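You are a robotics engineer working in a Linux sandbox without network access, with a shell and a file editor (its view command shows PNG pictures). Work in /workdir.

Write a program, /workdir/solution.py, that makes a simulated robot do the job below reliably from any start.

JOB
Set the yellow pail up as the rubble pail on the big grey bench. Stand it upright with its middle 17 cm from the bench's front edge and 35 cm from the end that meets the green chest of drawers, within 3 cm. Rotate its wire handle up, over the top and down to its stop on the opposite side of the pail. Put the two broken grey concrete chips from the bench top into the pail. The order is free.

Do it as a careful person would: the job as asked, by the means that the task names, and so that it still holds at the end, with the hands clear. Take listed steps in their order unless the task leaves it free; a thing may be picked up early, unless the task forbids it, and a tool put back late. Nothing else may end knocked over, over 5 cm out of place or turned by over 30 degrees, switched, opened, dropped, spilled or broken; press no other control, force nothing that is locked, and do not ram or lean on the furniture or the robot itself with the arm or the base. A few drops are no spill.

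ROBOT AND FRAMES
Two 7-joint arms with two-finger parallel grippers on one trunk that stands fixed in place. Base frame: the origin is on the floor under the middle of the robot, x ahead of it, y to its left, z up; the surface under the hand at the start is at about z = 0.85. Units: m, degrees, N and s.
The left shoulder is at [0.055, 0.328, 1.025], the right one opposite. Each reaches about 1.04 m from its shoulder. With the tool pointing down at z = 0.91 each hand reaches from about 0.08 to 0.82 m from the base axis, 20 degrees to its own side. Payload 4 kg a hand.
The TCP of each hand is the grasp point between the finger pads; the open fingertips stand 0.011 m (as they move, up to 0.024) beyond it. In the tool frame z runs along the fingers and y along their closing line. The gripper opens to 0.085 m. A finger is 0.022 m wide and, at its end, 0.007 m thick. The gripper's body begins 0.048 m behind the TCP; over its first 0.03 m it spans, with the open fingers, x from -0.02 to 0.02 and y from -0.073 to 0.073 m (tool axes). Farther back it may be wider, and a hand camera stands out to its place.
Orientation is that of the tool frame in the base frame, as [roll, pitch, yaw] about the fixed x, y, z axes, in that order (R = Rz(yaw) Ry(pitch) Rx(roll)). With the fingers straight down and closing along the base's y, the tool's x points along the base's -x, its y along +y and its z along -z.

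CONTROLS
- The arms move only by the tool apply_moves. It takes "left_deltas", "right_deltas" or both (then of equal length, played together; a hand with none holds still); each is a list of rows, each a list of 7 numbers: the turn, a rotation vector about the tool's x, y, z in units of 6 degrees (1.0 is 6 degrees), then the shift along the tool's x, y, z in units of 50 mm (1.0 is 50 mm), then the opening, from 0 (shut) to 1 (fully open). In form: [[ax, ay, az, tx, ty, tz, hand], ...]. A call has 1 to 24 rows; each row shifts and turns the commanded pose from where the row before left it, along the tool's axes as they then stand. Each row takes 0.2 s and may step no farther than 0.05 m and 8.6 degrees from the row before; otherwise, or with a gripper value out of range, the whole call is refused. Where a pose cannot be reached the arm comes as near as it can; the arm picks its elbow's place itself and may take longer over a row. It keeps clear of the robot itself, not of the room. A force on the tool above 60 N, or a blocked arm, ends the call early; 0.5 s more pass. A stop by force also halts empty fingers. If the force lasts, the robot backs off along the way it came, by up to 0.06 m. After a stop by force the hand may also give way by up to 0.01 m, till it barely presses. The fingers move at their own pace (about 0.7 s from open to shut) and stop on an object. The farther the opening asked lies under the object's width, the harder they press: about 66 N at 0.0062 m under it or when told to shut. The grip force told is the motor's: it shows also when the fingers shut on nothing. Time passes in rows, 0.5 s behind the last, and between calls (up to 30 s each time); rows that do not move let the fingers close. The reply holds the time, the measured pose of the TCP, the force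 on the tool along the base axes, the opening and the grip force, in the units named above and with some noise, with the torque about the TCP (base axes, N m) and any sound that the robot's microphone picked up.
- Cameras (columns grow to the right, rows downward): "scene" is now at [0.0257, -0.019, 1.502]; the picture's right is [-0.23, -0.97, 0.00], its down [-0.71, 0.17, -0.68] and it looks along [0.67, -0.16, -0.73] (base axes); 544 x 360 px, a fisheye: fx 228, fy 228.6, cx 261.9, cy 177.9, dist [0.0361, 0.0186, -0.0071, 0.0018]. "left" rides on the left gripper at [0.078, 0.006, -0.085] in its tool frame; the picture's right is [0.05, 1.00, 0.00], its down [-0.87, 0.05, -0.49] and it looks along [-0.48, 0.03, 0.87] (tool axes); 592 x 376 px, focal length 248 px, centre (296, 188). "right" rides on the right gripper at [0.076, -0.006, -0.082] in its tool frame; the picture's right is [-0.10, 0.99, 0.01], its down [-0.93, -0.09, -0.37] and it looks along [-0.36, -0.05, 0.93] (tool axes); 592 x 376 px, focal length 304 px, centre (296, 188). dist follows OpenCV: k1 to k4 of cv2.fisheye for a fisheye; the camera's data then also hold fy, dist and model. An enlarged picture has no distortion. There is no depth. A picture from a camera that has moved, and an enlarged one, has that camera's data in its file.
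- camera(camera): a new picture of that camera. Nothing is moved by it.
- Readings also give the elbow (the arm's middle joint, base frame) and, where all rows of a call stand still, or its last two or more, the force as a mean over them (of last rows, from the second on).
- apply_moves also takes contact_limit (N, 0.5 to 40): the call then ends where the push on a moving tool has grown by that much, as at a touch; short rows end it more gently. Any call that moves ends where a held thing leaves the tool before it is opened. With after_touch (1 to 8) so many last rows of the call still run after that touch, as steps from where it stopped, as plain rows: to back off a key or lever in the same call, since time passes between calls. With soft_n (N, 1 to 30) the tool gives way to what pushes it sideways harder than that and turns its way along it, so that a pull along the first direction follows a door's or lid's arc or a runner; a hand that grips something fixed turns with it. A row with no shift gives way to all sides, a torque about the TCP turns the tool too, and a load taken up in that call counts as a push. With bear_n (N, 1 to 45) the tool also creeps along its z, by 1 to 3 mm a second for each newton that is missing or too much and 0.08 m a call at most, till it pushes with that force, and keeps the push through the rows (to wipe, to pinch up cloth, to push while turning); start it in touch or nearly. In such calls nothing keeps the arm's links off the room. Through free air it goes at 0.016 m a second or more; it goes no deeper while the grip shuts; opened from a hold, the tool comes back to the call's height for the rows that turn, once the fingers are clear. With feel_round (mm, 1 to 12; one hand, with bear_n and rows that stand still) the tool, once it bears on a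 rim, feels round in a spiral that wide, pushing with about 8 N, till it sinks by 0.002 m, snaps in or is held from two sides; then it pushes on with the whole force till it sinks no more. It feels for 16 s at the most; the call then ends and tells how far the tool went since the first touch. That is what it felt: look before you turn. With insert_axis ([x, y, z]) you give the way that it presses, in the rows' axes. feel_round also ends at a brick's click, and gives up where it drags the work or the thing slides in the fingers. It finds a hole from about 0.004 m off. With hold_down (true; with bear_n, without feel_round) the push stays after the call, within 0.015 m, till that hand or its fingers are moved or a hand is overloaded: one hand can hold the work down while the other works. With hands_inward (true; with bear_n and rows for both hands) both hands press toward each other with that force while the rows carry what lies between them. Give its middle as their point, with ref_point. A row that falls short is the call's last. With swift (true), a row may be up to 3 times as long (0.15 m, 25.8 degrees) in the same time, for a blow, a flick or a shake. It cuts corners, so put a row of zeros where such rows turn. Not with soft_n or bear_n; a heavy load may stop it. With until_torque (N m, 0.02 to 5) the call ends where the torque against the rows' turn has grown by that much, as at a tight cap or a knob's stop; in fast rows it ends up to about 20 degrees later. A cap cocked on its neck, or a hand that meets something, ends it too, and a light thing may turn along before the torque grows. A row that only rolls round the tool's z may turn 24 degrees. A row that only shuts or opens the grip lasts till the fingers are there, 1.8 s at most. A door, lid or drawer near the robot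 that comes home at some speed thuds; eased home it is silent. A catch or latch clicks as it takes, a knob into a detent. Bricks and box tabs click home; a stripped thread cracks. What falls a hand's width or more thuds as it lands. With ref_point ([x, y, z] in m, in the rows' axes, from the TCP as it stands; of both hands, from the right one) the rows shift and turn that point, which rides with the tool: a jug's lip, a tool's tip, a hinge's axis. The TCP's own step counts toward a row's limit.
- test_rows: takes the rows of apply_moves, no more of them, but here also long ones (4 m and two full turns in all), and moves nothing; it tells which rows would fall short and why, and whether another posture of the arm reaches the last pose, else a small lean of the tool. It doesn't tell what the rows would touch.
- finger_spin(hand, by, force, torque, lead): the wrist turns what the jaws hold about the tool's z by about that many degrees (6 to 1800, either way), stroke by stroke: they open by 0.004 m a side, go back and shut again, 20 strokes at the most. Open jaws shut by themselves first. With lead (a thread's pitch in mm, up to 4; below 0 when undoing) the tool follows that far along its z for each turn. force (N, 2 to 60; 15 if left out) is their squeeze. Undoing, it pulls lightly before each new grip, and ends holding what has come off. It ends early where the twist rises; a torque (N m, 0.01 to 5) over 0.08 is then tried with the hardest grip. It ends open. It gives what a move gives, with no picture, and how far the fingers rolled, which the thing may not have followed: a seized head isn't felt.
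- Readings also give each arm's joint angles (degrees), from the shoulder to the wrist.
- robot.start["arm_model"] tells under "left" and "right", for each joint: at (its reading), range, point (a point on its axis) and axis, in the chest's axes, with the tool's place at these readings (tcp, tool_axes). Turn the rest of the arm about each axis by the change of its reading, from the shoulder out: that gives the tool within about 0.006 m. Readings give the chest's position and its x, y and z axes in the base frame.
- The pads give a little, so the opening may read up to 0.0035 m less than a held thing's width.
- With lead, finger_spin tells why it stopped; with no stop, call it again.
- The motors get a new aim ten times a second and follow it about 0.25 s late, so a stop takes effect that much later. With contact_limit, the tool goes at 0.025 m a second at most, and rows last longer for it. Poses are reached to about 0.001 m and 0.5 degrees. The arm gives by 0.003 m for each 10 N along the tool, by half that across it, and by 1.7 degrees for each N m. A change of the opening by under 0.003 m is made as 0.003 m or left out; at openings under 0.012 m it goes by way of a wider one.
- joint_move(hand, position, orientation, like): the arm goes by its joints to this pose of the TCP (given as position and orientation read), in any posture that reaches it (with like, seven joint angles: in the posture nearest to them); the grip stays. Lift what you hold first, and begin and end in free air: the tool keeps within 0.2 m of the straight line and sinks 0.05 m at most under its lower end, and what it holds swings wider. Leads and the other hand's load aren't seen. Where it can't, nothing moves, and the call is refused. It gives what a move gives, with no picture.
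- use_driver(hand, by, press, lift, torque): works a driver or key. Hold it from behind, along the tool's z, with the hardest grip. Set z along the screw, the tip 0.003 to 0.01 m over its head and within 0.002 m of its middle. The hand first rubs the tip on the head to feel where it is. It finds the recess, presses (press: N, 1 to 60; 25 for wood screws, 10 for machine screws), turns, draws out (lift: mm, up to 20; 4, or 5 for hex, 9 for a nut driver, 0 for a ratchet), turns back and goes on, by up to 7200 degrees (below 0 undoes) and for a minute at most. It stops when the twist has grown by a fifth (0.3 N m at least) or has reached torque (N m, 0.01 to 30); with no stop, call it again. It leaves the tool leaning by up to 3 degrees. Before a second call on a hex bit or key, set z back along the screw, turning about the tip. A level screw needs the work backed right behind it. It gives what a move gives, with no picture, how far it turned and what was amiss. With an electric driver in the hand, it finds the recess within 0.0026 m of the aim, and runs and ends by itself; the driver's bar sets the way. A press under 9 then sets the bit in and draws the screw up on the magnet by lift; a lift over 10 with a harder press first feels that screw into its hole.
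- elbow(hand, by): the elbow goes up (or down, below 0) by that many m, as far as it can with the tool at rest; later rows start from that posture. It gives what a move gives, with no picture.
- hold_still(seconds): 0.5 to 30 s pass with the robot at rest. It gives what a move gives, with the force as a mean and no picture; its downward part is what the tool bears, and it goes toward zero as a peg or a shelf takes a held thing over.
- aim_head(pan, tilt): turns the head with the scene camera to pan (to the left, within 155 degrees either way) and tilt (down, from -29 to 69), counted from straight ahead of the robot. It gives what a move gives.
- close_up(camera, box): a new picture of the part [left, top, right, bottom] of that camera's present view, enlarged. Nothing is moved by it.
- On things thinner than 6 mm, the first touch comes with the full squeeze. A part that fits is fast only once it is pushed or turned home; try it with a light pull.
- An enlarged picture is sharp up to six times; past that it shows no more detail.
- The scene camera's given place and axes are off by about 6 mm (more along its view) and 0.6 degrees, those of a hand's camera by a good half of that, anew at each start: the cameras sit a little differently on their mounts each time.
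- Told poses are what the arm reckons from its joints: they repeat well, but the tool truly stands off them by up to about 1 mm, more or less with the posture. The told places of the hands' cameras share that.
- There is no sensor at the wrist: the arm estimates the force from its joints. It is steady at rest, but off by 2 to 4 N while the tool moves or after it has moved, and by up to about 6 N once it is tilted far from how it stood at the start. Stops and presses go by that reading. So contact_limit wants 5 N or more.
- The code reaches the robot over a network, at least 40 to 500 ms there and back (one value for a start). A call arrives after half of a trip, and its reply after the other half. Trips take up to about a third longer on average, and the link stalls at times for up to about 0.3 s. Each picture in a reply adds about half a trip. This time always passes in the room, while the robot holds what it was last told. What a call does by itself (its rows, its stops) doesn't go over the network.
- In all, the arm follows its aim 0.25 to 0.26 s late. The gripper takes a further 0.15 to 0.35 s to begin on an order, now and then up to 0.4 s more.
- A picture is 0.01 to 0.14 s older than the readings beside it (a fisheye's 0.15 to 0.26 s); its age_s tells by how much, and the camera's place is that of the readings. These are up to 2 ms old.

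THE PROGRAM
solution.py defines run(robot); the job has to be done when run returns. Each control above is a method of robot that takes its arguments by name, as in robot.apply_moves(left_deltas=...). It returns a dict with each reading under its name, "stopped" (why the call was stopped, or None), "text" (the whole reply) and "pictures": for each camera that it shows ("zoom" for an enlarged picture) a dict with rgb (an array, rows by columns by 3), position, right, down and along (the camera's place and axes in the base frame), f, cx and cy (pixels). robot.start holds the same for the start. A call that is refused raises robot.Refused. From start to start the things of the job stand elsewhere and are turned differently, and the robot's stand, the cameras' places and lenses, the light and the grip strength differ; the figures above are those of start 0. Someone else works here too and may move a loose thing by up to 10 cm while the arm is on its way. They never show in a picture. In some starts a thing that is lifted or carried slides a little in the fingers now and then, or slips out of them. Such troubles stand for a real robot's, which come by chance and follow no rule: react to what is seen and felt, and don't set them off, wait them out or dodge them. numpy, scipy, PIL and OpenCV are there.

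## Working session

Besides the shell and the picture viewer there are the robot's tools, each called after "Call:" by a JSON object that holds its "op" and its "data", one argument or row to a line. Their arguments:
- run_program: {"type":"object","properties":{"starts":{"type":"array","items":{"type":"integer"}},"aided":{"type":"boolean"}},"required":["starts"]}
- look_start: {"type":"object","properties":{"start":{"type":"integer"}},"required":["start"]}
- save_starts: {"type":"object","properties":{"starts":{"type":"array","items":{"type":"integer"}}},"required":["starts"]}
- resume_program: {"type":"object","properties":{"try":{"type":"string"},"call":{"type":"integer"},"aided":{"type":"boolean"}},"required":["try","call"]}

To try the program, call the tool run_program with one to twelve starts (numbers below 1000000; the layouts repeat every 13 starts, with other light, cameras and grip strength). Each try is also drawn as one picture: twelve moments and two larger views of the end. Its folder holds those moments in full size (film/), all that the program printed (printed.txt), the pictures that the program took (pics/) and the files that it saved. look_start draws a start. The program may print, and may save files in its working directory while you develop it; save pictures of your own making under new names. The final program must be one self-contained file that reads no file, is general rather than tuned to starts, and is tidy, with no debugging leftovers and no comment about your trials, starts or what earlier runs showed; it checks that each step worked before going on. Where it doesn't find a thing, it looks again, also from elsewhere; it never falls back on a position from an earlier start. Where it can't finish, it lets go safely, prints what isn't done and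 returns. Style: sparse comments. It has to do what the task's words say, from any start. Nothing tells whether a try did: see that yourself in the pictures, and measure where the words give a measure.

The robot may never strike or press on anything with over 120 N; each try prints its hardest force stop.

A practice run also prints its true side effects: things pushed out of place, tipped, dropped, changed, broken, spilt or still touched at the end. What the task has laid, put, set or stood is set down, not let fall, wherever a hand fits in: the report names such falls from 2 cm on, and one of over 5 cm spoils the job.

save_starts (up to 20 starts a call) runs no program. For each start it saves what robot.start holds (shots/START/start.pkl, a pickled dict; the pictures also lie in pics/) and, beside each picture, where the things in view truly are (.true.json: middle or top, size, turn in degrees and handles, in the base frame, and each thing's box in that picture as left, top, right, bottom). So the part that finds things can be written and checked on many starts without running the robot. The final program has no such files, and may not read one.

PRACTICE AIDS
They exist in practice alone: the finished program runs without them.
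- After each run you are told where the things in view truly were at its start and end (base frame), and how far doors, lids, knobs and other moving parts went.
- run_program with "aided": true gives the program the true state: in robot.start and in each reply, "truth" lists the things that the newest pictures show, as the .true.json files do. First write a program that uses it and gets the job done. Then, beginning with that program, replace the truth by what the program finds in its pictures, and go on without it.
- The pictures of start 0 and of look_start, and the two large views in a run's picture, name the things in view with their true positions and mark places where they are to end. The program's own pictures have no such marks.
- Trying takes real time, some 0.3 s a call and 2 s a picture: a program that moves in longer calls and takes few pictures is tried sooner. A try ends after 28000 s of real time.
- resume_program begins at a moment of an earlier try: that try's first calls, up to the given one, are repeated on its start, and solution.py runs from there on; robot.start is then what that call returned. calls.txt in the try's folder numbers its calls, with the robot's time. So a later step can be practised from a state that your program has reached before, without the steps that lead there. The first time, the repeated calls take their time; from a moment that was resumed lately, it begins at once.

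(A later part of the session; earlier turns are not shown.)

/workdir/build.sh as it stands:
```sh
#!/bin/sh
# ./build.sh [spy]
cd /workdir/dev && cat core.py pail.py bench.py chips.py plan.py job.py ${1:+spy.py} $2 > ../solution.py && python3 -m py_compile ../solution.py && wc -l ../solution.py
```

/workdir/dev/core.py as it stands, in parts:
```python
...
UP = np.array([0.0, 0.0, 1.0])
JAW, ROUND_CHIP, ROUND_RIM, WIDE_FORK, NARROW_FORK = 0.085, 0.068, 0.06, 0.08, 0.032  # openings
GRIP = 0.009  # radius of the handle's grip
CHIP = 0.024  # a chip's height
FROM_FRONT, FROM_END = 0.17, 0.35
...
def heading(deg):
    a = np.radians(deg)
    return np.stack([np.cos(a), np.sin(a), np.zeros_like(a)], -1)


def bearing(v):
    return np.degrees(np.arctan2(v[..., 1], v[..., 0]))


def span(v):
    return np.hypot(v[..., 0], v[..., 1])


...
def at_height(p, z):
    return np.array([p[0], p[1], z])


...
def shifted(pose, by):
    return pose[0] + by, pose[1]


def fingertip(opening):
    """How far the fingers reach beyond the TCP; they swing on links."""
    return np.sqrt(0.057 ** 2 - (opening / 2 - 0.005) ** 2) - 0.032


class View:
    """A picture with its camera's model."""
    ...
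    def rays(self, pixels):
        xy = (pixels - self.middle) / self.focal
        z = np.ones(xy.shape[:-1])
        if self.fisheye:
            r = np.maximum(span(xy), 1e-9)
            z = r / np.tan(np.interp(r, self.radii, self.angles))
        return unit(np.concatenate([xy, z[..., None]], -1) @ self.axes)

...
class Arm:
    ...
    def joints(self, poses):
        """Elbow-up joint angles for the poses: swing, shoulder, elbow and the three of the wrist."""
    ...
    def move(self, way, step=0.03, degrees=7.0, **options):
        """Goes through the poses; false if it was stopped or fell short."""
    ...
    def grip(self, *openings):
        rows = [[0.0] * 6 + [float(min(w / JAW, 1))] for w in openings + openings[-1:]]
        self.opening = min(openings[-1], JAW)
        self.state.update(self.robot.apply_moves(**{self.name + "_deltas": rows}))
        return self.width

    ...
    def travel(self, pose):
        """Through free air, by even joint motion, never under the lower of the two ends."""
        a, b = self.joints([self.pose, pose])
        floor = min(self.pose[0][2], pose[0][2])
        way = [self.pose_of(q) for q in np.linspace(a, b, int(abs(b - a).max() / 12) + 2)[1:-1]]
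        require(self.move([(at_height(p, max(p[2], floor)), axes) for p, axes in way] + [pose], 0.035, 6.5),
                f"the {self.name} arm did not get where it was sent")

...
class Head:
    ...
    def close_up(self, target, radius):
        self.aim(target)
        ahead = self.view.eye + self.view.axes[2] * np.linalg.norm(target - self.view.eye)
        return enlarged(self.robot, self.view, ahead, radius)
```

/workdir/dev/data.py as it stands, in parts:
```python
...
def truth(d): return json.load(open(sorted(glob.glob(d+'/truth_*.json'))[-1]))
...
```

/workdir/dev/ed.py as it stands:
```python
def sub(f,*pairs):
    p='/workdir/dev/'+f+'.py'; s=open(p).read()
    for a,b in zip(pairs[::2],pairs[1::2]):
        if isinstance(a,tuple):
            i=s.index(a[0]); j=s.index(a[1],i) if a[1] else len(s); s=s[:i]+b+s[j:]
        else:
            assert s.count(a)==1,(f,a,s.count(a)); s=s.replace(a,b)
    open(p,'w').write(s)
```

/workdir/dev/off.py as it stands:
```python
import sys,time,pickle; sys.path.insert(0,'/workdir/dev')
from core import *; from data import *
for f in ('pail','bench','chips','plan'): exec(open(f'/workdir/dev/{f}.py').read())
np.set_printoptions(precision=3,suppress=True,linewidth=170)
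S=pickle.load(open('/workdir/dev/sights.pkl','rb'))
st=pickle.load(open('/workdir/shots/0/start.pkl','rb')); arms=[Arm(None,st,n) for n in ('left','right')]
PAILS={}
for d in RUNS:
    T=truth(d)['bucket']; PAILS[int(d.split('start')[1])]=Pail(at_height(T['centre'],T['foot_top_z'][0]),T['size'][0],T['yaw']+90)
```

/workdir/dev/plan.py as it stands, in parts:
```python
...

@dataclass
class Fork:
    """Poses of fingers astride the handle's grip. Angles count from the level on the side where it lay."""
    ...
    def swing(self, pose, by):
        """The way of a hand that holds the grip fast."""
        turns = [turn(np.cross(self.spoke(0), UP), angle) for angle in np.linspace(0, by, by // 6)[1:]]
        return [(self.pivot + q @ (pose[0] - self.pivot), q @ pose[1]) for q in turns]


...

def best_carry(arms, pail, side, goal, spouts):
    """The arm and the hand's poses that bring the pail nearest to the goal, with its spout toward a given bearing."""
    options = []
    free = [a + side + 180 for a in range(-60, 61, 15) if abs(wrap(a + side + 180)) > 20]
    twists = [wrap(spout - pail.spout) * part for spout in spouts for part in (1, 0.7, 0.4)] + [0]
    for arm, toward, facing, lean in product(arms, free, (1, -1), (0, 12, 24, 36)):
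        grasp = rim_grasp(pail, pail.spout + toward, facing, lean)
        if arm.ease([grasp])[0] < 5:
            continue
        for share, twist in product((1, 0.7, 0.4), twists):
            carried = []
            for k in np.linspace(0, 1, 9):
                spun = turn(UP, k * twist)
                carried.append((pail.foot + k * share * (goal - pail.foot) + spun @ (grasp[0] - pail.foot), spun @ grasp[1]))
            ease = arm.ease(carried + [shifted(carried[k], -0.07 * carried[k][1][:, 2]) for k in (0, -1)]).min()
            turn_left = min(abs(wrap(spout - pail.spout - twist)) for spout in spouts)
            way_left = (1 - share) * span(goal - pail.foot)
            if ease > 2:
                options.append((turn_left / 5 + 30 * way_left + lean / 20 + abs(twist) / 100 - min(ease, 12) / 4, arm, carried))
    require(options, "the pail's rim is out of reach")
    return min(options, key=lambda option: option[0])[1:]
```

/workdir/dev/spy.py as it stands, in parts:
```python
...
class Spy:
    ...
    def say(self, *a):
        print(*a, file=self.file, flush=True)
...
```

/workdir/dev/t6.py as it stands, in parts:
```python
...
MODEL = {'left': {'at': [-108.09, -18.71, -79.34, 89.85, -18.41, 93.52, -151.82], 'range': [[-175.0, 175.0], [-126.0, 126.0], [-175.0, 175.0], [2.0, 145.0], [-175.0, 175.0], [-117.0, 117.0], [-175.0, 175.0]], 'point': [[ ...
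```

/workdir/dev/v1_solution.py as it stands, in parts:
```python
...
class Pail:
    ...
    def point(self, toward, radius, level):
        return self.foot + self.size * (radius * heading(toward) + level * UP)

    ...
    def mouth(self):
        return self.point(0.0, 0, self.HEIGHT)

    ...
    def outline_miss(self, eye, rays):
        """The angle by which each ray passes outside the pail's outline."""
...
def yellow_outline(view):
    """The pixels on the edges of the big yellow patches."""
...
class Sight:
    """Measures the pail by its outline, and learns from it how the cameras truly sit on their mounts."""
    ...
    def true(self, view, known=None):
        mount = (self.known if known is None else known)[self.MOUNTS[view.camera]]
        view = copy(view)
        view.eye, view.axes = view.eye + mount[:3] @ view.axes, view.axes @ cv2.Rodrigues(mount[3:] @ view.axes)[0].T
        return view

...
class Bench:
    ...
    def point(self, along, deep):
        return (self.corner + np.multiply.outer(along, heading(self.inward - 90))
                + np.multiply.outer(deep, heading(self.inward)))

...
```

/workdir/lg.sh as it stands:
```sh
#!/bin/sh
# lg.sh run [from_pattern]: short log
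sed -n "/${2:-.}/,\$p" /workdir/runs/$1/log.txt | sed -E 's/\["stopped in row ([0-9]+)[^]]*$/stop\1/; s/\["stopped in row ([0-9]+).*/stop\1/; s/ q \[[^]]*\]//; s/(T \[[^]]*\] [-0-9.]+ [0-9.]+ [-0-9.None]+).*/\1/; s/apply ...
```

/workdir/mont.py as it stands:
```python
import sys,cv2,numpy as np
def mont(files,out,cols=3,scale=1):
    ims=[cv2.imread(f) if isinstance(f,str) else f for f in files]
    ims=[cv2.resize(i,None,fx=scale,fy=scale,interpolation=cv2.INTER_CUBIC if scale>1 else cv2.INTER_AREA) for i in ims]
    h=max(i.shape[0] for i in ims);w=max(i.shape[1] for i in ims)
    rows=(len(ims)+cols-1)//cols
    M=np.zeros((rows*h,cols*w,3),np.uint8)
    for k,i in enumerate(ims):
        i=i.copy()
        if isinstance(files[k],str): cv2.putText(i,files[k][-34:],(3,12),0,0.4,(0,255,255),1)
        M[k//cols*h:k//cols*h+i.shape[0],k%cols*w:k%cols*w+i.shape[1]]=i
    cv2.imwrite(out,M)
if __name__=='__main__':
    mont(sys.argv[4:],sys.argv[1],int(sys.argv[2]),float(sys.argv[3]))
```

```bash
cd /workdir && ./lg.sh 016_start2 | head -60; echo; ./lg.sh 015_start2 | head -90; cat runs/013_start2/truth.json | python3 -c "
import json,sys
T=json.load(sys.stdin)
for k,v in T.items():
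    if 'bucket' in k: print(k,v)
"
```

```text
  2 camera scene T [0.581 0.22 0.987] 166.0 0 93.0
  3 camera left T [0.581 0.22 0.987] 166.0 0 93.0
== 48 34 0
  4 448.6 l [0.6237 0.4033 1.2309] F [0.4 -0.1 0.5] w 0.0804  
  5 452.1 l [0.6145 0.3657 1.1246] F [-0.9 -0.3 0.5] w 0.0804  
  6 455.6 l [0.6117 0.3495 1.1853] F [1.3 0.7 -1.0] w 0.0804  
  7 camera left T [0.58 0.216 0.987] 166.0 0 72.5
  8 460.1 l [0.6084 0.3774 1.1694] F [1.5 -2.2 -1.9] w 0.0177  
  9 461.2 l [0.6084 0.3774 1.1694] F [1.4 -2.3 -1.8] w 0.0108  
== w 0.0108
  10 camera left T [0.578 0.205 0.987] 165.0 0 93.0
  11 466.7 l [0.5573 0.1811 1.2907] F [1.1 -1.4 0.9] w 0.0108  
  12 467.6 l [0.5495 0.1604 1.2854] F [-0.9 0.9 -0.3] w 0.0108  
  13 camera left T [0.578 0.205 0.987] 165.0 0 93.0
== w 0.0108 [-0.9 0.9 -0.3]
  14 469.1 l [0.5496 0.1605 1.2856] F [-1.5 -0.1 -0.6] w 0.0315  
  15 470.4 l [0.5639 0.1592 1.2672] F [-0.1 -0.8 -0.7] w 0.0315  
  16 camera left T [0.578 0.205 0.987] 165.0 0 93.0
  17 472.5 l [0.5642 0.1601 1.2668] F [0.0 -1.1 0.9] w 0.0795  
  18 camera left T [0.578 0.205 0.987] 165.0 0 93.0
  19 474.6 l [0.55 0.1111 1.2337] F [-0.1 -1.0 0.3] w 0.0795  
  20 camera left T [0.578 0.205 0.987] 165.0 0 93.0
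  21 476.6 l [0.5416 0.0796 1.1901] F [0.4 -0.6 -0.3] w 0.0801  
  22 camera left T [0.578 0.205 0.987] 165.0 0 93.0
  23 479.1 l [0.5386 0.0656 1.1443] F [-1.3 -0.4 0.2] w 0.0801  
  24 camera left T [0.578 0.205 0.987] 165.0 0 93.0
  25 483.1 l [0.5274 0.0243 1.2301] F [-0.4 0.3 -0.7] w 0.0801  
  26 camera left T [0.578 0.205 0.987] 165.0 0 93.0
  27 camera left T [0.578 0.205 0.987] 165.0 0 93.0
== 36 34 0.003
  28 487.4 l [0.517 0.2152 1.2312] F [0.0 -0.7 -0.3] w 0.0795 ['left hand out of reach approached as far as the arm can: row 15 (row 15: joint 6 at its end (1 is at the s

  2 camera scene T [0.581 0.22 0.987] 166.0 0 93.0
  3 camera left T [0.581 0.22 0.987] 166.0 0 93.0
== 0.002 0 0
  4 447.8 l [0.6292 0.4218 1.2312] F [0.8 0.4 0.8] w 0.0804  
  5 451.4 l [0.6186 0.3805 1.1253] F [0.6 -0.1 -0.2] w 0.0804  
  6 camera left T [0.581 0.22 0.987] 166.0 0 93.0
  7 456.9 l [0.6157 0.3687 1.1703] F [0.4 1.0 -1.5] w 0.0804  
  8 462.2 l [0.6094 0.3443 1.211] F [0.3 0.7 -2.1] w 0.0804  
  9 467.6 l [0.602 0.3149 1.2478] F [0.1 0.3 -0.1] w 0.0804  
  10 472.9 l [0.5935 0.276 1.2683] F [0.3 0.1 -0.2] w 0.0804  
  11 474.3 l [0.5905 0.2698 1.2726] F [-0.2 -0.2 0.6] w 0.0804  
  12 camera left T [0.577 0.206 0.987] 166.0 0 93.0
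  13 camera left T [0.577 0.206 0.987] 166.0 0 93.0
  14 479.8 l [0.6014 0.3095 1.2511] F [0.3 -0.8 -0.9] w 0.0804  
  15 485.2 l [0.6089 0.3393 1.2159] F [-1.0 -0.2 0.9] w 0.0804  
  16 490.5 l [0.6142 0.3667 1.1773] F [2.2 -1.4 -0.7] w 0.0804  
  17 495.9 l [0.6182 0.3788 1.1325] F [1.0 -1.8 0.4] w 0.0804  
  18 497.3 l [0.6191 0.3798 1.1242] F [1.2 -0.9 1.1] w 0.0804  
  19 camera left T [0.577 0.206 0.987] 166.0 0 93.0
  20 501.1 l [0.6294 0.4229 1.2293] F [1.0 -1.3 -2.6] w 0.0804  
  21 camera left T [0.577 0.206 0.987] 166.0 0 93.0
== 0.008 10 0
  22 501.9 l [0.6255 0.4087 1.2287] F [0.6 -1.5 -0.5] w 0.0804  
  23 505.5 l [0.6141 0.3667 1.1255] F [0.9 -1.0 0.0] w 0.0804  
  24 camera left T [0.577 0.206 0.987] 166.0 0 93.0
  25 510.9 l [0.5924 0.2802 1.2615] F [0.4 -0.9 -1.9] w 0.0804  
  26 513.1 l [0.5877 0.257 1.271] F [0.7 0.6 0.6] w 0.0804  
  27 camera left T [0.574 0.19 0.987] 166.0 0 35.6
  29 camera left T [0.574 0.19 0.987] 166.0 0 35.7
  30 camera left T [0.574 0.19 0.987] 166.0 0 35.7
  31 529.3 l [0.6131 0.3596 1.1499] F [0.8 -0.8 0.5] w 0.0804  
  32 531.4 l [0.6145 0.3664 1.1259] F [0.2 -0.8 -0.2] w 0.0804  
  33 camera left T [0.574 0.189 0.987] 166.0 0 93.0
  34 535.0 l [0.6246 0.408 1.2295] F [0.1 -0.9 -0.9] w 0.0804  
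  35 camera left T [0.574 0.189 0.987] 166.0 0 93.0
== 0.02 0 0
  36 535.9 l [0.6217 0.3916 1.228] F [0.6 0.3 -1.0] w 0.0804  
  37 539.5 l [0.6114 0.349 1.1251] F [1.6 0.3 -1.0] w 0.0804  
  38 camera left T [0.574 0.189 0.987] 166.0 0 93.0
  39 542.7 l [0.5843 0.2388 1.2725] F [1.9 0.0 1.0] w 0.0804  
  40 camera left T [0.571 0.177 0.987] 166.0 0 32.4
  41 camera left T [0.571 0.177 0.987] 166.0 0 32.4
  42 546.1 l [0.6108 0.3483 1.1241] F [0.3 -0.6 -0.6] w 0.0804  
  43 camera left T [0.57 0.174 0.987] 166.0 0 93.0
  44 549.7 l [0.621 0.3925 1.229] F [0.4 -0.7 -0.3] w 0.0804  
  45 camera left T [0.57 0.174 0.987] 166.0 0 93.0
== 0.008 0 0.015
  46 550.5 l [0.6178 0.3769 1.2287] F [0.6 -1.0 0.2] w 0.0804  
  47 554.1 l [0.6075 0.3337 1.1249] F [0.4 0.8 -1.1] w 0.0804  
  48 camera left T [0.57 0.174 0.987] 166.0 0 93.0
  49 559.6 l [0.5822 0.2336 1.2524] F [1.3 1.1 0.0] w 0.0804  
  50 561.5 l [0.5786 0.217 1.2567] F [0.2 1.0 -0.5] w 0.0804  
  51 camera left T [0.564 0.145 0.987] 166.0 0 37.2
  52 camera left T [0.564 0.145 0.987] 166.0 0 37.1
  53 567.8 l [0.6078 0.3316 1.1398] F [0.8 -1.7 -0.1] w 0.0804  
  54 568.7 l [0.607 0.3345 1.1251] F [0.2 -1.7 0.2] w 0.0804  
  55 camera left T [0.564 0.145 0.987] 166.0 0 93.0
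  56 572.4 l [0.6175 0.3766 1.229] F [-0.1 0.2 -1.4] w 0.0804  
  57 camera left T [0.564 0.145 0.987] 166.0 0 93.0
== 0.002 0 0.015
  58 573.2 l [0.6127 0.3481 1.2286] F [1.3 -1.6 0.0] w 0.0804  
  59 576.8 l [0.6003 0.3044 1.1243] F [0.1 -0.7 0.4] w 0.0804  
  60 camera left T [0.564 0.145 0.987] 166.0 0 93.0
  61 582.3 l [0.5993 0.295 1.169] F [1.6 -0.2 -1.6] w 0.0804  
  62 587.6 l [0.5921 0.2667 1.2053] F [0.2 0.8 -1.5] w 0.0804  
  63 593.0 l [0.5836 0.2304 1.2361] F [0.1 0.9 -0.4] w 0.0804  
  64 598.4 l [0.5732 0.1916 1.257] F [-0.2 -0.8 -0.8] w 0.0804  
  65 599.3 l [0.572 0.188 1.2585] F [1.0 0.5 0.4] w 0.0804  
  66 camera left T [0.558 0.121 0.987] 166.0 0 93.0
  67 camera left T [0.558 0.121 0.987] 166.0 0 93.0
  68 604.9 l [0.5831 0.2286 1.2374] F [0.7 -1.6 -0.6] w 0.0804  
  69 610.2 l [0.5917 0.2644 1.207] F [1.0 -1.0 0.4] w 0.0804  
  70 615.6 l [0.5982 0.2928 1.1724] F [0.7 -1.0 -0.6] w 0.0804  
  71 620.9 l [0.6015 0.3047 1.1257] F [0.6 0.1 -0.3] w 0.0804  
  72 621.7 l [0.6014 0.3047 1.1256] F [0.2 0.0 -0.5] w 0.0804  
  73 camera left T [0.558 0.121 0.987] 166.0 0 93.0
  74 625.3 l [0.6124 0.3484 1.2282] F [0.0 -0.5 -2.2] w 0.0804  
bucket {'name': 'bucket', 'centre': [0.578, 0.217, 0.987], 'size': [0.299, 0.295, 0.283], 'yaw': 168.0, 'tilt': 0, 'foot_top_z': [0.846, 1.129]}
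second bucket handle {'name': 'second bucket handle', 'centre': [0.549, 0.078, 1.1], 'handles': [[0.546, 0.065, 1.099]], 'moves': 'turns', 'axis': [-0.98, 0.21, 0.0], 'pivot': [0.578, 0.217, 1.108], 'now': -93.0, 'shut_open': [93.0, -93.0]}
```

```bash
cd /workdir && export OMP_NUM_THREADS=1
python3 - <<'E'
exec(open('/workdir/dev/ed.py').read())
sub('plan', ('@dataclass\nclass Fork', 'def best_carry'), '''def handle_way(pail, side, facing, lean, bite=BITE, aside=0.0):
    """The poses that lead to the handle's grip, over the top with it, and away from it.

    The grip lies close by the rim, so the pads take it with a corner that reaches just past its middle."""
    out, axis = heading(pail.spout + side), facing * heading(pail.spout + side + 90)
    cos, sin = heading(lean)[:2]

    def pose(angle, short=0.0):
        spoke = heading(angle)[:2] @ [out, UP]
        z, x = sin * axis - cos * spoke, sin * spoke + cos * axis
        corner = pail.point(0.0, 0, pail.PIVOT) + (pail.HANDLE * pail.size - bite + short) * spoke + aside * axis
        return corner - fingertip(GRIP) * z + 0.011 * x, np.c_[x, np.cross(z, x), z]

    def approach(angle):
        before, axes = pose(angle, 0.04)
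        return [(at_height(before, pail.mouth[2] + 0.11), axes), (before, axes), pose(angle)]

    return approach(-2.5), [pose(angle) for angle in np.linspace(-2.5, 181, 38)], approach(183)[::-1]


def best_swing(arms, pail, side, bite=BITE):
    """The arm and the way that lay the handle over most easily; None if the pail stands ill for it."""
    options = []
    for arm, lean in product(arms, (24, 32, 40, 48, 55)):
        way = handle_way(pail, side, np.sign(heading(pail.spout + side + 90) @ (pail.foot - arm.shoulder)), lean, bite)
        ease = arm.ease(sum(way, [])).min()
        if ease > 2:
            options.append((min(ease, 15) - lean / 8, arm, way))
    return max(options, key=lambda option: option[0])[1:] if options else None


''')
sub('core', "JAW, ROUND_CHIP, ROUND_RIM, WIDE_FORK, NARROW_FORK = 0.085, 0.068, 0.06, 0.08, 0.032  # openings\nGRIP = 0.009  # radius of the handle's grip\n",
 "JAW, ROUND_CHIP, ROUND_RIM, ROUND_GRIP = 0.085, 0.068, 0.06, 0.038  # openings\nGRIP, BITE = 0.021, 0.004  # how thick the handle's grip is, and how far the pads reach past its middle\n")
E
cat > /tmp/r.py <<'E'
exec(open('/workdir/dev/off.py').read())
for L in range(13):
    g=np.r_[GOALS[L],.85]; arm=arms[0]; b=bearing(g-arm.shoulder)
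    out=[]
    for lean in (24,32,40,48,55):
        e=[]
        for d in range(-60,61,5):
            p=Pail(g,PAILS.get(L,PAILS[0]).size,b+90+d)
            e.append(arm.ease(sum(handle_way(p,0,-1,lean),[])).min())
        e=np.array(e); ok=np.arange(-60,61,5)[e>2]
        out.append('%d: %.0f@%d %s'%(lean,e.max(),e.argmax()*5-60,(ok.min(),ok.max()) if len(ok) else '-'))
    print(L,'d %.2f b %.0f'%(span(g-arm.shoulder),b),' | '.join(out).replace('np.int64',''))
E
python3 /tmp/r.py
```

```text
0 d 0.55 b -16 24: 1@0 - | 32: 7@0 ((-5), (5)) | 40: 9@5 ((-10), (15)) | 48: 12@15 ((-10), (20)) | 55: 11@15 ((-10), (25))
1 d 0.51 b -2 24: -1@0 - | 32: 5@0 ((-5), (5)) | 40: 11@0 ((-15), (15)) | 48: 17@0 ((-25), (25)) | 55: 18@5 ((-20), (20))
2 d 0.53 b -12 24: -1@0 - | 32: 5@0 ((-5), (5)) | 40: 9@5 ((-15), (15)) | 48: 12@10 ((-10), (25)) | 55: 13@15 ((-10), (20))
3 d 0.57 b -6 24: 2@0 - | 32: 8@0 ((-5), (5)) | 40: 15@0 ((-15), (15)) | 48: 18@5 ((-20), (20)) | 55: 16@0 ((-25), (25))
4 d 0.54 b -7 24: 1@0 - | 32: 7@0 ((-5), (5)) | 40: 14@0 ((-15), (15)) | 48: 16@5 ((-25), (25)) | 55: 16@5 ((-20), (20))
5 d 0.48 b -10 24: -4@0 - | 32: 3@0 ((0), (0)) | 40: 6@0 ((-5), (10)) | 48: 10@10 ((-5), (20)) | 55: 9@15 ((0), (20))
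6 d 0.57 b -4 24: 2@0 - | 32: 8@0 ((-10), (10)) | 40: 15@0 ((-15), (15)) | 48: 19@0 ((-20), (20)) | 55: 17@0 ((-25), (25))
7 d 0.52 b -13 24: -2@0 - | 32: 5@0 ((0), (0)) | 40: 8@5 ((-5), (15)) | 48: 9@10 ((-5), (25)) | 55: 11@15 ((-5), (20))
8 d 0.31 b 45 24: -15@0 - | 32: -10@0 - | 40: -5@0 - | 48: -1@0 - | 55: -3@0 -
9 d 0.54 b -6 24: 1@0 - | 32: 8@0 ((-5), (5)) | 40: 14@0 ((-15), (15)) | 48: 17@5 ((-25), (25)) | 55: 16@5 ((-20), (20))
10 d 0.57 b -6 24: 3@0 ((0), (0)) | 32: 9@0 ((-10), (10)) | 40: 16@0 ((-15), (15)) | 48: 18@5 ((-25), (25)) | 55: 16@0 ((-25), (25))
11 d 0.50 b -9 24: -3@0 - | 32: 3@0 ((0), (0)) | 40: 9@0 ((-10), (10)) | 48: 11@10 ((-10), (25)) | 55: 11@10 ((-10), (20))
12 d 0.55 b -14 24: 0@0 - | 32: 7@0 ((-5), (5)) | 40: 10@5 ((-15), (15)) | 48: 12@10 ((-15), (20)) | 55: 12@15 ((-20), (25))
```

```bash
cd /workdir && export OMP_NUM_THREADS=1 && grep "^MODEL" dev/t6.py > /tmp/model.py && cat > dev/t7.py <<'E'

def run(robot):
    spy = Spy(robot)
    state = dict(robot.start)
    state.setdefault('arm_model', MODEL); state.setdefault('chest position', [0, 0, 1.025])
    state.update(spy.hold_still(seconds=0.5))
    arm = Arm(spy, state, 'left')
    def tp():
        spy.camera(camera='left'); T = spy.T['bucket']
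        return Pail(at_height(T['centre'], T['foot_top_z'][0]), 0.2991, T['yaw'] + 90)
    spy.camera(camera='scene')
    for lean, bite, aside in ((48, .004, 0), (48, .001, 0), (48, .007, 0), (48, .010, 0), (48, -.001, 0), (48, .009, .022), (48, .001, .022)):
        pail = tp()
        side = 180 if spy.T['second bucket handle']['now'] > 0 else 0
        come, over, leave = handle_way(pail, side, np.sign(heading(pail.spout + side + 90) @ (pail.foot - arm.shoulder)), lean, bite, aside)
        spy.say('==', lean, bite, aside)
        arm.opening = ROUND_GRIP
        arm.travel(shifted(over[18], 0.03 * UP)); arm.travel(come[0]); arm.move(come[1:], 0.01); tp()
        w = arm.grip(0.028, 0.014); tp()
        if w > 0.016 and arm.move(over[:5], 0.01, contact_limit=9):
            tp(); arm.move(over[5:19], 0.02); tp(); arm.move(over[19:33], 0.02); tp(); arm.move(over[33:], 0.01, contact_limit=9); tp()
            arm.grip(0.028, ROUND_GRIP); tp()
            arm.move(leave, 0.01)
        else:
            tp(); arm.move(over[:1], .005); arm.grip(ROUND_GRIP); arm.move(come[::-1], .01)
    tp()
E
cat /tmp/model.py >> dev/t7.py; ./build.sh spy t7.py
cat > /tmp/r.py <<'E'
exec(open('/workdir/dev/off.py').read())
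g=np.r_[GOALS[8],.85]; arm=arms[0]; b=bearing(g-arm.shoulder)
for lean in (40,48,55):
    p=Pail(g,PAILS[8].size,b+90); w=sum(handle_way(p,0,-1,lean),[]); w=w[:3]+w[3:-3:6]+w[-3:]
    print(lean); print(np.c_[arm.joints(w),arm.ease(w)].round().astype(int).T)
print(PAILS[8], span(PAILS[8].foot-arm.shoulder), span(PAILS[8].foot-arms[1].shoulder))
E
python3 /tmp/r.py
```

```text
1131 ../solution.py
40
[[122 122 121 121 119 110  57 -16 -29 -31 -31 -33 -33]
 [ 28  42  39  39  14 -10 -27 -14   8  33  39  42  28]
 [ 96 104 111 111 105  99  97  99 103 110 112 104  96]
 [-69 -59 -59 -59 -56 -50 -11  47  55  58  59  59  69]
 [121 112 109 109 105  97  71  93 104 108 109 112 121]
 [ 38  59  63  63  57  50  11 -47 -56 -62 -63 -59 -38]
 [ -5   4   7   7  11  19   8  21  12   8   7   4  -5]]
48
[[126 126 125 125 123 117  62 -24 -33 -35 -35 -36 -36]
 [ 24  39  36  36  10 -14 -33 -19   5  30  36  39  24]
 [103 111 119 119 112 107 105 106 111 117 119 111 103]
 [-70 -62 -61 -61 -60 -55 -17  53  59  61  61  62  70]
 [117 107 105 105 102  95  63  91 101 104 105 107 117]
 [ 39  62  66  66  61  56  18 -55 -60 -65 -66 -62 -39]
 [ -1   9  11  11  13  17   2  16  15  12  11   9  -1]]
55
[[129 129 128 128 127 123  70 -31 -37 -39 -39 -39 -39]
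 [ 20  36  33  33   7 -17 -38 -22   2  27  34  37  20]
 [109 118 125 125 119 114 112 113 117 124 125 118 109]
 [-72 -64 -64 -64 -63 -60 -27  59  63  64  64  64  72]
 [113 104 101 101 100  94  57  92  99 101 101 104 113]
 [ 40  65  69  69  65  62  29 -61 -64 -68 -69 -65 -40]
 [  3  11  11  11  11  14  -3  13  17  15  15  12   3]]
Pail(foot=array([0.599, 0.176, 0.844]), size=0.285, spout=199.0) 0.5605684614745998 0.7392949343800483
```

Call:
{"op": "resume_program", "data": {
  "try": "013_start2",
  "call": 204,
  "aided": true
}}

```text
start 2: the program ran to its end; ended at 668 s after 111 calls; force stops 0; side effects: bucket tipped; rebound hammer was pushed out of place; picture: runs/017_start2/film.png
truly, at the start (base frame, m): bucket middle [0.501, -0.317, 0.987], turned 176.0 degrees; second bucket handle middle [0.511, -0.176, 1.1], turned to 93.0 degrees (shut 93.0, open -93.0); concrete chip middle [0.661, -0.131, 0.857], turned 178.0 degrees; rebound hammer plunger middle [0.681, 0.352, 0.871], slid to -0.0 (shut 0.0, open 0.06)
truly, at the end (base frame, m): bucket middle [0.554, 0.369, 0.977], turned 158.0 degrees; main bench top [0.779, -0.389, 0.846], turned -94.0 degrees; second bucket handle middle [0.66, 0.541, 0.888], turned to 65.4 degrees (shut 93.0, open -93.0); concrete chip middle [0.539, 0.268, 0.861], turned 61.0 degrees; concrete chip middle [0.512, 0.275, 0.859], turned 39.0 degrees; rebound hammer middle [0.811, 0.491, 0.873], turned 168.0 degrees; duster middle [0.578, 0.791, 0.859], its own corners [[0.644, 0.859, 0.848], [0.65, 0.783, 0.852], [0.492, 0.754, 0.847], [0.532, 0.847, 0.847]], 36% lying open
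truly, parts that move: second bucket handle turns from 93 (shut) to -93 (open) degrees: 93 at the start, -93 to 93 on the way, 65.4 at the end; rebound hammer plunger slides from 0 (shut) to 60 (open) mm: -0 at the start, -0 to -0 on the way, -0 at the end
```

```bash
cd /workdir && cat > tl.py <<'E'
import sys,re
# compact: per move: F, w, stop ; per camera: truth
out=[]
for l in open('/workdir/runs/%s/log.txt'%sys.argv[1]):
    if l.startswith('=='): out.append('\n'+l.strip()+'\n')
    elif ' T ' in l:
        m=re.search(r'T \[([-\d.]+), ([-\d.]+), ([-\d.]+)\] (\S+) (\S+) (\S+)',l)
        out.append('(%d %d %d t%s h%s)'%(*[round(1000*float(m[k])) for k in (1,2,3)],m[5],m[6]))
    elif ' F ' in l:
        m=re.search(r'F \[(.*?)\] w (\S+)',l); F=[float(x) for x in m[1].split(',')]
        if max(map(abs,F))>4 or float(m[2])<.025 or 'STOP' in l: out.append('F%s w%.1f%s'%(','.join('%d'%round(x) for x in F),1000*float(m[2]),' STOP' if 'STOP' in l else ''))
print(' '.join(out))
E
python3 tl.py 017_start2
```

```text
(581 220 987 t0 h93.0) (581 220 987 t0 h93.0) 
== 48 0.004 0
 (581 220 987 t0 h93.0) F2,-1,-2 w21.9 (581 220 987 t0 h92.9) F1,0,-1 w21.9 (581 220 987 t0 h72.8) F1,1,2 w21.9 (580 220 987 t0 h3.4) F0,0,0 w21.6 (580 222 987 t0 h-66.7) F-1,-1,0 w21.6 (581 222 987 t0 h-91.2) (581 222 987 t0 h-93.0) (581 222 987 t0 h-93.0) 
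== 48 0.001 0
 (581 222 987 t0 h-93.0) F0,0,-1 w21.6 (581 222 987 t0 h-92.3) F-2,-1,-2 w21.6 (578 222 987 t0 h-72.7) F1,-2,3 w21.3 (579 226 987 t0 h-4.8) F2,-2,0 w19.5 (577 220 987 t0 h66.5) F1,-2,-1 w19.2 (578 219 987 t0 h91.3) (578 219 987 t0 h93.0) (578 219 987 t0 h93.0) 
== 48 0.007 0
 (578 219 987 t0 h93.0) F1,0,0 w21.9 (578 219 987 t0 h93.0) F1,0,-2 w21.9 (577 226 993 t3 h77.4) F0,-1,-4 w21.9 (576 215 987 t0 h4.7) F-1,-1,4 w21.9 (574 220 987 t0 h-65.4) F0,-2,6 w21.9 (574 220 987 t0 h-90.8) (574 220 987 t0 h-93.0) (574 220 987 t0 h-93.0) 
== 48 0.01 0
 (574 220 987 t0 h-93.0) F-1,-1,0 w21.9 (574 220 987 t0 h-92.5) F0,0,-2 w21.9 (573 206 1003 t9 h-87.5) F1,-1,-7 w21.9 (558 136 1071 t74 h-87.4) F2,-2,-2 w21.9 (552 129 1012 t59 h-5.5) F0,-2,-2 w21.9 (550 117 1011 t60 h17.1) (557 148 977 t80 h-29.7) (575 311 1013 t58 h-58.6) 
== 48 -0.001 0
 (554 369 977 t80 h65.4) F-1,-1,0 w14.4 (554 369 977 t80 h65.4) (554 369 977 t80 h65.4) F0,-1,0 w14.4 (554 369 977 t80 h65.4) 
== 48 0.009 0.022
 (554 369 977 t80 h65.4) F1,0,-1 w14.4 (554 369 977 t80 h65.4) (554 369 977 t80 h65.4) F0,0,0 w14.4 (554 369 977 t80 h65.4) 
== 48 0.001 0.022
 (554 369 977 t80 h65.4) F0,-1,0 w14.4 (554 369 977 t80 h65.4) (554 369 977 t80 h65.4) F1,-1,0 w14.4 (554 369 977 t80 h65.4)
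```

```bash
cd /workdir && export OMP_NUM_THREADS=1
python3 - <<'E'
exec(open('/workdir/dev/ed.py').read())
sub('t7', ('    for lean, bite, aside in','\n        pail = tp()'), "    for lean, bite, aside in ((48, .007, .028), (48, .009, .028), (48, .007, -.028), (48, .009, -.028), (48, .006, 0), (48, -.001, 0), (48, .008, 0), (48, .003, 0), (48, -.003, 0), (48, -.001, .028), (48, -.001, -.028), (40, -.005, 0)):",
("        w = arm.grip(0.028, 0.014); tp()", "            tp(); arm.move(over[5:19]"), '''        w = arm.grip(0.028, 0.014); tp(); head.close_up(pail.point(0.0, 0, 0.5), 0.26)
        ok = w > 0.016 and arm.move(over[:5], 0.01, contact_limit=9); head.close_up(pail.point(0.0, 0, 0.5), 0.26)
        if ok and bite < 0.001:
''', "    def tp():", "    head = Head(spy, spy.camera(camera='scene'))\n    def tp():",
"arm.travel(shifted(over[18], 0.03 * UP)); ", "\n        if span(arm.pose[0] - come[0][0]) > 0.1: arm.travel(shifted(over[18], 0.03 * UP))\n        ")
E
./build.sh spy t7.py
```

```text
1135 ../solution.py
```

Call:
{"op": "resume_program", "data": {
  "try": "013_start2",
  "call": 204,
  "aided": true
}}

```text
start 2: the program ran to its end; ended at 783 s after 233 calls; force stops 0; side effects: none; picture: runs/018_start2/film.png
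truly, at the start (base frame, m): bucket middle [0.501, -0.317, 0.987], turned 176.0 degrees; second bucket handle middle [0.511, -0.176, 1.1], turned to 93.0 degrees (shut 93.0, open -93.0); concrete chip middle [0.661, -0.131, 0.857], turned 178.0 degrees; rebound hammer plunger middle [0.681, 0.352, 0.871], slid to -0.0 (shut 0.0, open 0.06)
truly, at the end (base frame, m): bucket middle [0.581, 0.182, 0.987], turned 172.0 degrees; main bench top [0.779, -0.389, 0.846], turned -94.0 degrees; second bucket handle middle [0.599, 0.322, 1.1], turned to 93.0 degrees (shut 93.0, open -93.0); rebound hammer plunger middle [0.677, 0.382, 0.871], slid to -0.0 (shut 0.0, open 0.06)
truly, parts that move: second bucket handle turns from 93 (shut) to -93 (open) degrees: 93 at the start, -93 to 93 on the way, 93 at the end; rebound hammer plunger slides from 0 (shut) to 60 (open) mm: -0 at the start, -0 to -0 on the way, -0 at the end; ultrasonic pulse tester sliding probe slides from 0 (shut) to 46 (open) mm: 0 at the start, 0 to 0 on the way, 0 at the end
```

```bash
cd /workdir && python3 tl.py 018_start2 | sed -E 's/F[-0-9,]+ //g; s/ 987 t0//g'; ls runs/018_start2/pics | grep zoom.png | tr '\n' ' '
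```

```text
(581 220 h93.0) (581 220 h93.0) (581 220 h93.0) 
== 48 0.007 0.028
 (581 220 h93.0) w20.4 (581 220 h92.7) (581 220 h92.7) w20.4 (582 220 h72.5) (582 220 h72.5) w20.4 (582 220 h93.0) 
== 48 0.009 0.028
 (582 220 h93.0) w20.4 (582 220 h92.7) (582 220 h92.7) w20.4 (585 242 1007 t12 h91.2) (585 242 1007 t12 h91.2) w20.4 (583 218 h93.0) 
== 48 0.007 -0.028
 (583 218 h93.0) w20.4 (583 218 h92.7) (583 218 h92.7) w20.4 (583 217 h72.9) (583 217 h72.9) w20.4 (583 217 h93.0) 
== 48 0.009 -0.028
 (583 217 h93.0) w20.4 (583 217 h92.5) (583 217 h92.5) w20.4 (588 232 1003 t9 h87.8) (588 232 1003 t9 h87.8) w20.4 (583 216 h93.0) 
== 48 0.006 0
 (583 216 h93.0) w21.9 (583 216 h92.7) (583 216 h92.7) w21.9 (584 217 h72.8) (584 217 h72.8) w21.9 (585 217 h93.0) 
== 48 -0.001 0
 (585 217 h93.0) w20.4 (585 216 h92.1) (585 216 h92.1) w20.4 (585 216 h72.9) (585 216 h72.9) w19.5 (585 214 h4.0) w12.9 STOP (586 224 h-68.6) w12.9 (587 226 h-93.0) (587 226 h-93.0) (587 226 h-93.0) 
== 48 0.008 0
 (587 226 h-93.0) w21.9 (587 226 h-92.6) (587 226 h-92.6) w21.9 (586 227 h-72.7) (586 227 h-72.7) w21.9 (586 227 h-93.0) 
== 48 0.003 0
 (586 227 h-93.0) w21.9 (586 227 h-92.5) (586 227 h-92.5) w21.9 (585 226 h-72.6) (585 226 h-72.6) w21.9 (584 227 h-93.0) 
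== 48 -0.003 0
 (584 227 h-93.0) w18.3 (584 227 h-92.9) (584 227 h-92.9) w18.0 (584 228 h-72.8) (584 228 h-72.8) w13.5 STOP (586 235 h-41.5) w13.5 (578 188 h93.0) w13.5 (578 188 h93.0) (578 188 h93.0) (578 188 h93.0) 
== 48 -0.001 0.028
 (578 188 h93.0) w18.0 (579 188 h92.8) (579 188 h92.8) w17.7 (578 187 h72.9) (578 187 h72.8) w14.7 (577 182 h5.3) w13.5 STOP (580 203 h-40.8) w13.2 (581 205 h-93.0) (581 205 h-93.0) (581 205 h-93.0) 
== 48 -0.001 -0.028
 (581 205 h-93.0) w18.9 (581 205 h-92.2) (581 205 h-92.2) w18.0 (581 206 h-72.8) (581 206 h-72.8) w16.5 (584 210 h-4.7) w13.5 STOP (581 191 h42.0) w13.5 (581 184 h93.0) (581 184 h93.0) (581 184 h93.0) 
== 40 -0.005 0
 (581 184 h93.0) w13.5 (581 183 h92.8) (581 183 h92.7) (581 183 h92.7) (581 183 h92.7) w13.5 (581 182 h93.0)
243_zoom.png 257_zoom.png 262_zoom.png 275_zoom.png 280_zoom.png 293_zoom.png 297_zoom.png 311_zoom.png 315_zoom.png 329_zoom.png 333_zoom.png 347_zoom.png 351_zoom.png 371_zoom.png 375_zoom.png 389_zoom.png 393_zoom.png 406_zoom.png 410_zoom.png 430_zoom.png 434_zoom.png 454_zoom.png 458_zoom.png 478_zoom.png 481_zoom.png 
```

```bash
cd /workdir && export OMP_NUM_THREADS=1 && for s in 1 2 4 8; do echo "start $s $(python3 -c "import json;print(json.load(open('runs/013_start$s/truth.json'))['bucket']['size'])") $(./lg.sh 013_start$s 'carry' | grep -E ' 1\.2[0-9]+\] F.* w 0\.0(1|2)' | grep -oE 'w 0.0[0-9]+' | tr '\n' ' ')"; ./lg.sh 013_start$s 'carry' | grep -B1 -E '^# .*inspect' | grep -v '^--' | cut -c1-75; done; cd runs/018_start2/pics; ls | grep -E '^(27[0-9]|28[0-3]|38[5-9]|39[0-6])_.*png' | tr '\n' ' '
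```

```text
start 1 [0.28, 0.276, 0.265] w 0.0199 
  138 cu scene T [0.568 0.311 0.981] 0.0 0 93.0
# 138 inspect pail([0.5674 0.3118 0.8482] s0.2803 yaw0.7) side 180 in [[-0.
  169 cu scene T [0.568 0.311 0.981] 0.0 0 -93.0
# 169 inspect pail([0.5674 0.3117 0.8482] s0.2803 yaw0.8) side 0 in [[-0.01
start 2 [0.299, 0.295, 0.283] w 0.0111 w 0.0111 w 0.0213 
  142 cu scene T [0.581 0.22 0.987] 166.0 0 93.0
# 142 inspect pail([0.5816 0.2192 0.8452] s0.2991 yaw164.8) side 180 in [[-
  172 cu scene T [0.581 0.22 0.987] 166.0 0 93.0
# 172 inspect pail([0.5812 0.2189 0.8453] s0.2993 yaw164.8) side 180 in [[-
  204 cu scene T [0.581 0.22 0.987] 166.0 0 93.0
# 204 inspect pail([0.5813 0.2195 0.8454] s0.2991 yaw165.7) side 180 in [[-
  226 cu scene T [0.579 0.214 0.987] 166.0 0 93.0
# 226 inspect pail([0.5798 0.213  0.8454] s0.2991 yaw165.7) side 180 in [[-
  254 cu scene T [0.577 0.205 0.987] 166.0 0 93.0
# 254 inspect pail([0.5773 0.2045 0.8454] s0.2990 yaw166.8) side 180 in [[-
  281 cu scene T [0.573 0.192 0.987] 167.0 0 93.0
# 281 inspect pail([0.5738 0.1914 0.8454] s0.2991 yaw166.1) side 180 in [[-
  305 cu scene T [0.578 0.223 0.987] 168.0 0 93.0
# 305 inspect pail([0.5788 0.2222 0.8454] s0.2991 yaw168.8) side 180 in [[-
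  335 cu scene T [0.578 0.217 0.987] 168.0 0 -93.0
# 335 inspect pail([0.5785 0.2165 0.8455] s0.2991 yaw169.2) side 0 in [[-0.
start 4 [0.266, 0.262, 0.252] w 0.0112 w 0.019 
  144 cu scene T [0.601 0.26 0.969] -7.0 0 93.0
# 144 inspect pail([0.6014 0.2596 0.844 ] s0.2689 yaw-6.7) side 180 in [[-0
  171 cu scene T [0.603 0.269 0.969] -7.0 0 93.0
# 171 inspect pail([0.6033 0.2694 0.844 ] s0.2689 yaw-6.9) side 180 in [[-0
  201 cu scene T [0.603 0.271 0.969] -6.0 0 -93.0
# 201 inspect pail([0.6036 0.2696 0.844 ] s0.2690 yaw-6.8) side 0 in [[-0.0
start 8 [0.285, 0.28, 0.269] w 0.0205 
  134 cu scene T [0.281 0.541 0.979] 43.0 0 93.0
# 134 inspect pail([0.2816 0.541  0.8441] s0.2842 yaw43.5) side 180 in [[-0
  182 cu scene T [0.279 0.543 0.979] 42.0 0 -93.0
# 182 inspect pail([0.2795 0.5424 0.8441] s0.2840 yaw42.7) side 0 in [[-0.0
  246 cu scene T [0.279 0.543 0.979] 42.0 0 -93.0
# 246 inspect pail([0.2794 0.5423 0.8442] s0.2837 yaw42.4) side 0 in [[ 0.0
270_left.png 272_left.png 275_zoom.png 280_zoom.png 281_left.png 385_left.png 389_zoom.png 393_zoom.png 394_left.png 
```

```bash
cd /workdir && P=runs/018_start2/pics; python3 mont.py v/m.png 4 0.55 $P/275_zoom.png $P/280_zoom.png $P/389_zoom.png $P/393_zoom.png $P/272_left.png $P/281_left.png $P/385_left.png $P/394_left.png
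```

```text
(no output)
```

View /workdir/v/m.png

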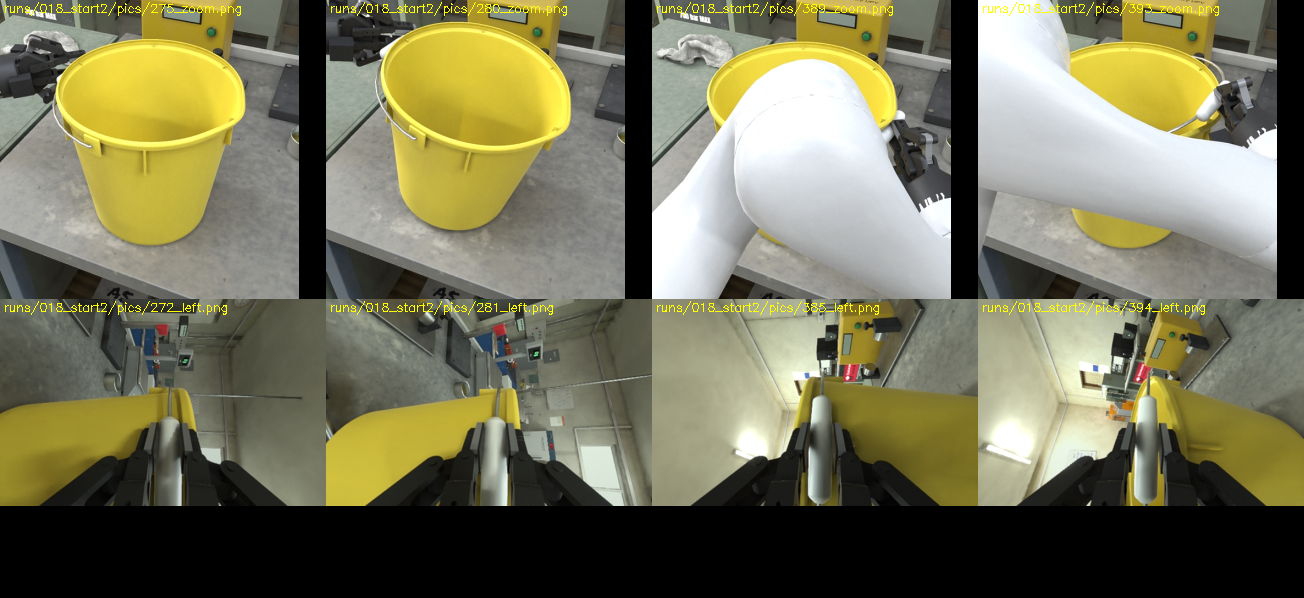

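```bash
cd /workdir && export OMP_NUM_THREADS=1 && cat > /tmp/u.py <<'E'
exec(open('/workdir/dev/off.py').read())
import re
sg=Sight(); sg.known=np.array(json.load(open('/workdir/runs/013_start2/sight_204.json'))['known'])
for run in ('017','018'):
  d='/workdir/runs/%s_start2/'%run; pail=None
  for l in open(d+'log.txt'):
    if l.startswith('=='): pail=None; print('\n'+l.strip(),end=' '); k=0
    m=re.match(r'\s+(\d+) camera left T \[([-\d.]+), ([-\d.]+), ([-\d.]+)\] (\S+) (\S+) (\S+)',l)
    if m and int(m[1])>5:
        if pail is None: pail=Pail(np.array([float(m[2]),float(m[3]),.8455]),.2991,float(m[5])+90)
        k+=1
        if k not in (1,3) or float(m[6])>30: continue
        f=d+'pics/%03d_left.png'%(int(m[1])+204)
        fs=sorted(glob.glob(d+'pics/*_left.png'))
        calls=[int(x.split()[0]) for x in open(d+'log.txt') if ' camera left' in x]
        fs=[f for f in fs]
        print(k,len(fs),len(calls),end=';'); break
E
python3 /tmp/u.py; ls runs/018_start2/pics | grep png | sed -n '1,12p' | tr '\n' ' '; sed -n '204,222p' runs/018_start2/calls.txt | cut -c1-110
```

```text
== 48 0.004 0 1 45 45;
== 48 0.007 0.028 1 65 65;243_zoom.png 245_scene.png 246_scene.png 247_left.png 252_left.png 254_left.png 257_zoom.png 262_zoom.png 263_left.png 267_left.png 270_left.png 272_left.png 204 441.6 s close_up
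205 442.7 s hold_still
206 442.8 s camera
207 442.9 s camera
208 442.9 s camera
209 449.1 s apply_moves
210 450.4 s apply_moves
211 456.0 s apply_moves
212 461.1 s apply_moves
213 461.1 s camera
214 463.6 s apply_moves
215 463.7 s camera
216 464.8 s aim_head
217 465.9 s hold_still
218 465.9 s close_up
219 469.1 s apply_moves
220 470.2 s aim_head
221 471.2 s hold_still
222 471.3 s close_up
```

```bash
cd /workdir && export OMP_NUM_THREADS=1 && cat > /tmp/u.py <<'E'
exec(open('/workdir/dev/off.py').read())
import re
sg=Sight(); sg.known=np.array(json.load(open('/workdir/runs/013_start2/sight_204.json'))['known'])
def agree(view,pail):
    v=sg.true(view); miss=np.degrees(abs(pail.outline_miss(v.eye,v.rays(yellow_outline(view)))))
    return '%d/%d'%(100*np.mean(miss<0.7),100*np.mean(miss<1.5))
for run in ('017','018'):
  d='/workdir/runs/%s_start2/'%run; pail=None; fs=iter(sorted(glob.glob(d+'pics/*_left.png'))); k=9
  for l in open(d+'log.txt'):
    if l.startswith('=='): pail=None; print('\n'+l.strip(),end=' '); k=0
    m=re.match(r'\s+(\d+) camera left T \[([-\d.]+), ([-\d.]+), ([-\d.]+)\] (\S+) (\S+) (\S+)',l)
    if 'camera left' in l: f=next(fs)
    if m:
        if pail is None: pail=Pail(np.array([float(m[2]),float(m[3]),.8455]),.2991,float(m[5])+90)
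        k+=1
        if k not in (1,3) or float(m[6])>30: continue
        v=View(pic(f),'left')
        print('| h%s t%s'%(m[7],m[6]),agree(v,pail),end=' ')
        if k==1: print([agree(v,replace(pail,foot=pail.foot+.01*heading(a))) for a in (0,45,90,135)],end=' ')
E
python3 /tmp/u.py
```

```text
== 48 0.004 0 | h93.0 t0 42/61 ['29/54', '32/54', '43/63', '32/62'] | h72.8 t0 50/53 
== 48 0.001 0 | h-93.0 t0 22/32 ['13/28', '22/34', '10/31', '10/23'] | h-72.7 t0 26/28 
== 48 0.007 0 | h93.0 t0 30/37 ['17/30', '16/25', '27/38', '21/37'] | h77.4 t3 20/54 
== 48 0.01 0 | h-93.0 t0 20/28 ['12/28', '21/30', '7/27', '7/17'] | h-87.5 t9 8/15 
== 48 -0.001 0 
== 48 0.009 0.022 
== 48 0.001 0.022 
== 48 0.007 0.028 | h93.0 t0 46/65 ['35/59', '36/56', '48/64', '35/63'] | h72.5 t0 44/45 
== 48 0.009 0.028 | h93.0 t0 28/34 ['15/26', '16/26', '28/34', '16/34'] | h91.2 t12 10/16 
== 48 0.007 -0.028 | h93.0 t0 38/47 ['20/42', '26/34', '23/46', '28/41'] | h72.9 t0 35/38 
== 48 0.009 -0.028 | h93.0 t0 49/64 ['34/63', '40/59', '40/67', '40/61'] | h87.8 t9 11/20 
== 48 0.006 0 | h93.0 t0 30/35 ['18/30', '16/24', '23/34', '18/34'] | h72.8 t0 46/48 
== 48 -0.001 0 | h93.0 t0 38/50 ['24/44', '25/43', '33/53', '28/53'] | h72.9 t0 46/50 
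== 48 0.008 0 | h-93.0 t0 26/32 ['17/32', '28/33', '14/28', '13/20'] | h-72.7 t0 25/28 
== 48 0.003 0 | h-93.0 t0 20/28 ['10/27', '20/28', '9/29', '9/19'] | h-72.6 t0 23/25 
== 48 -0.003 0 | h-93.0 t0 22/31 ['13/30', '22/31', '10/30', '9/24'] | h-72.8 t0 25/26 
== 48 -0.001 0.028 | h93.0 t0 28/37 ['14/31', '14/26', '25/35', '19/35'] | h72.8 t0 39/40 
== 48 -0.001 -0.028 | h-93.0 t0 24/36 ['14/33', '24/36', '12/34', '10/26'] | h-72.8 t0 29/33 
== 40 -0.005 0 | h93.0 t0 39/48 ['23/45', '25/38', '27/45', '24/42'] | h92.7 t0 40/52 
```

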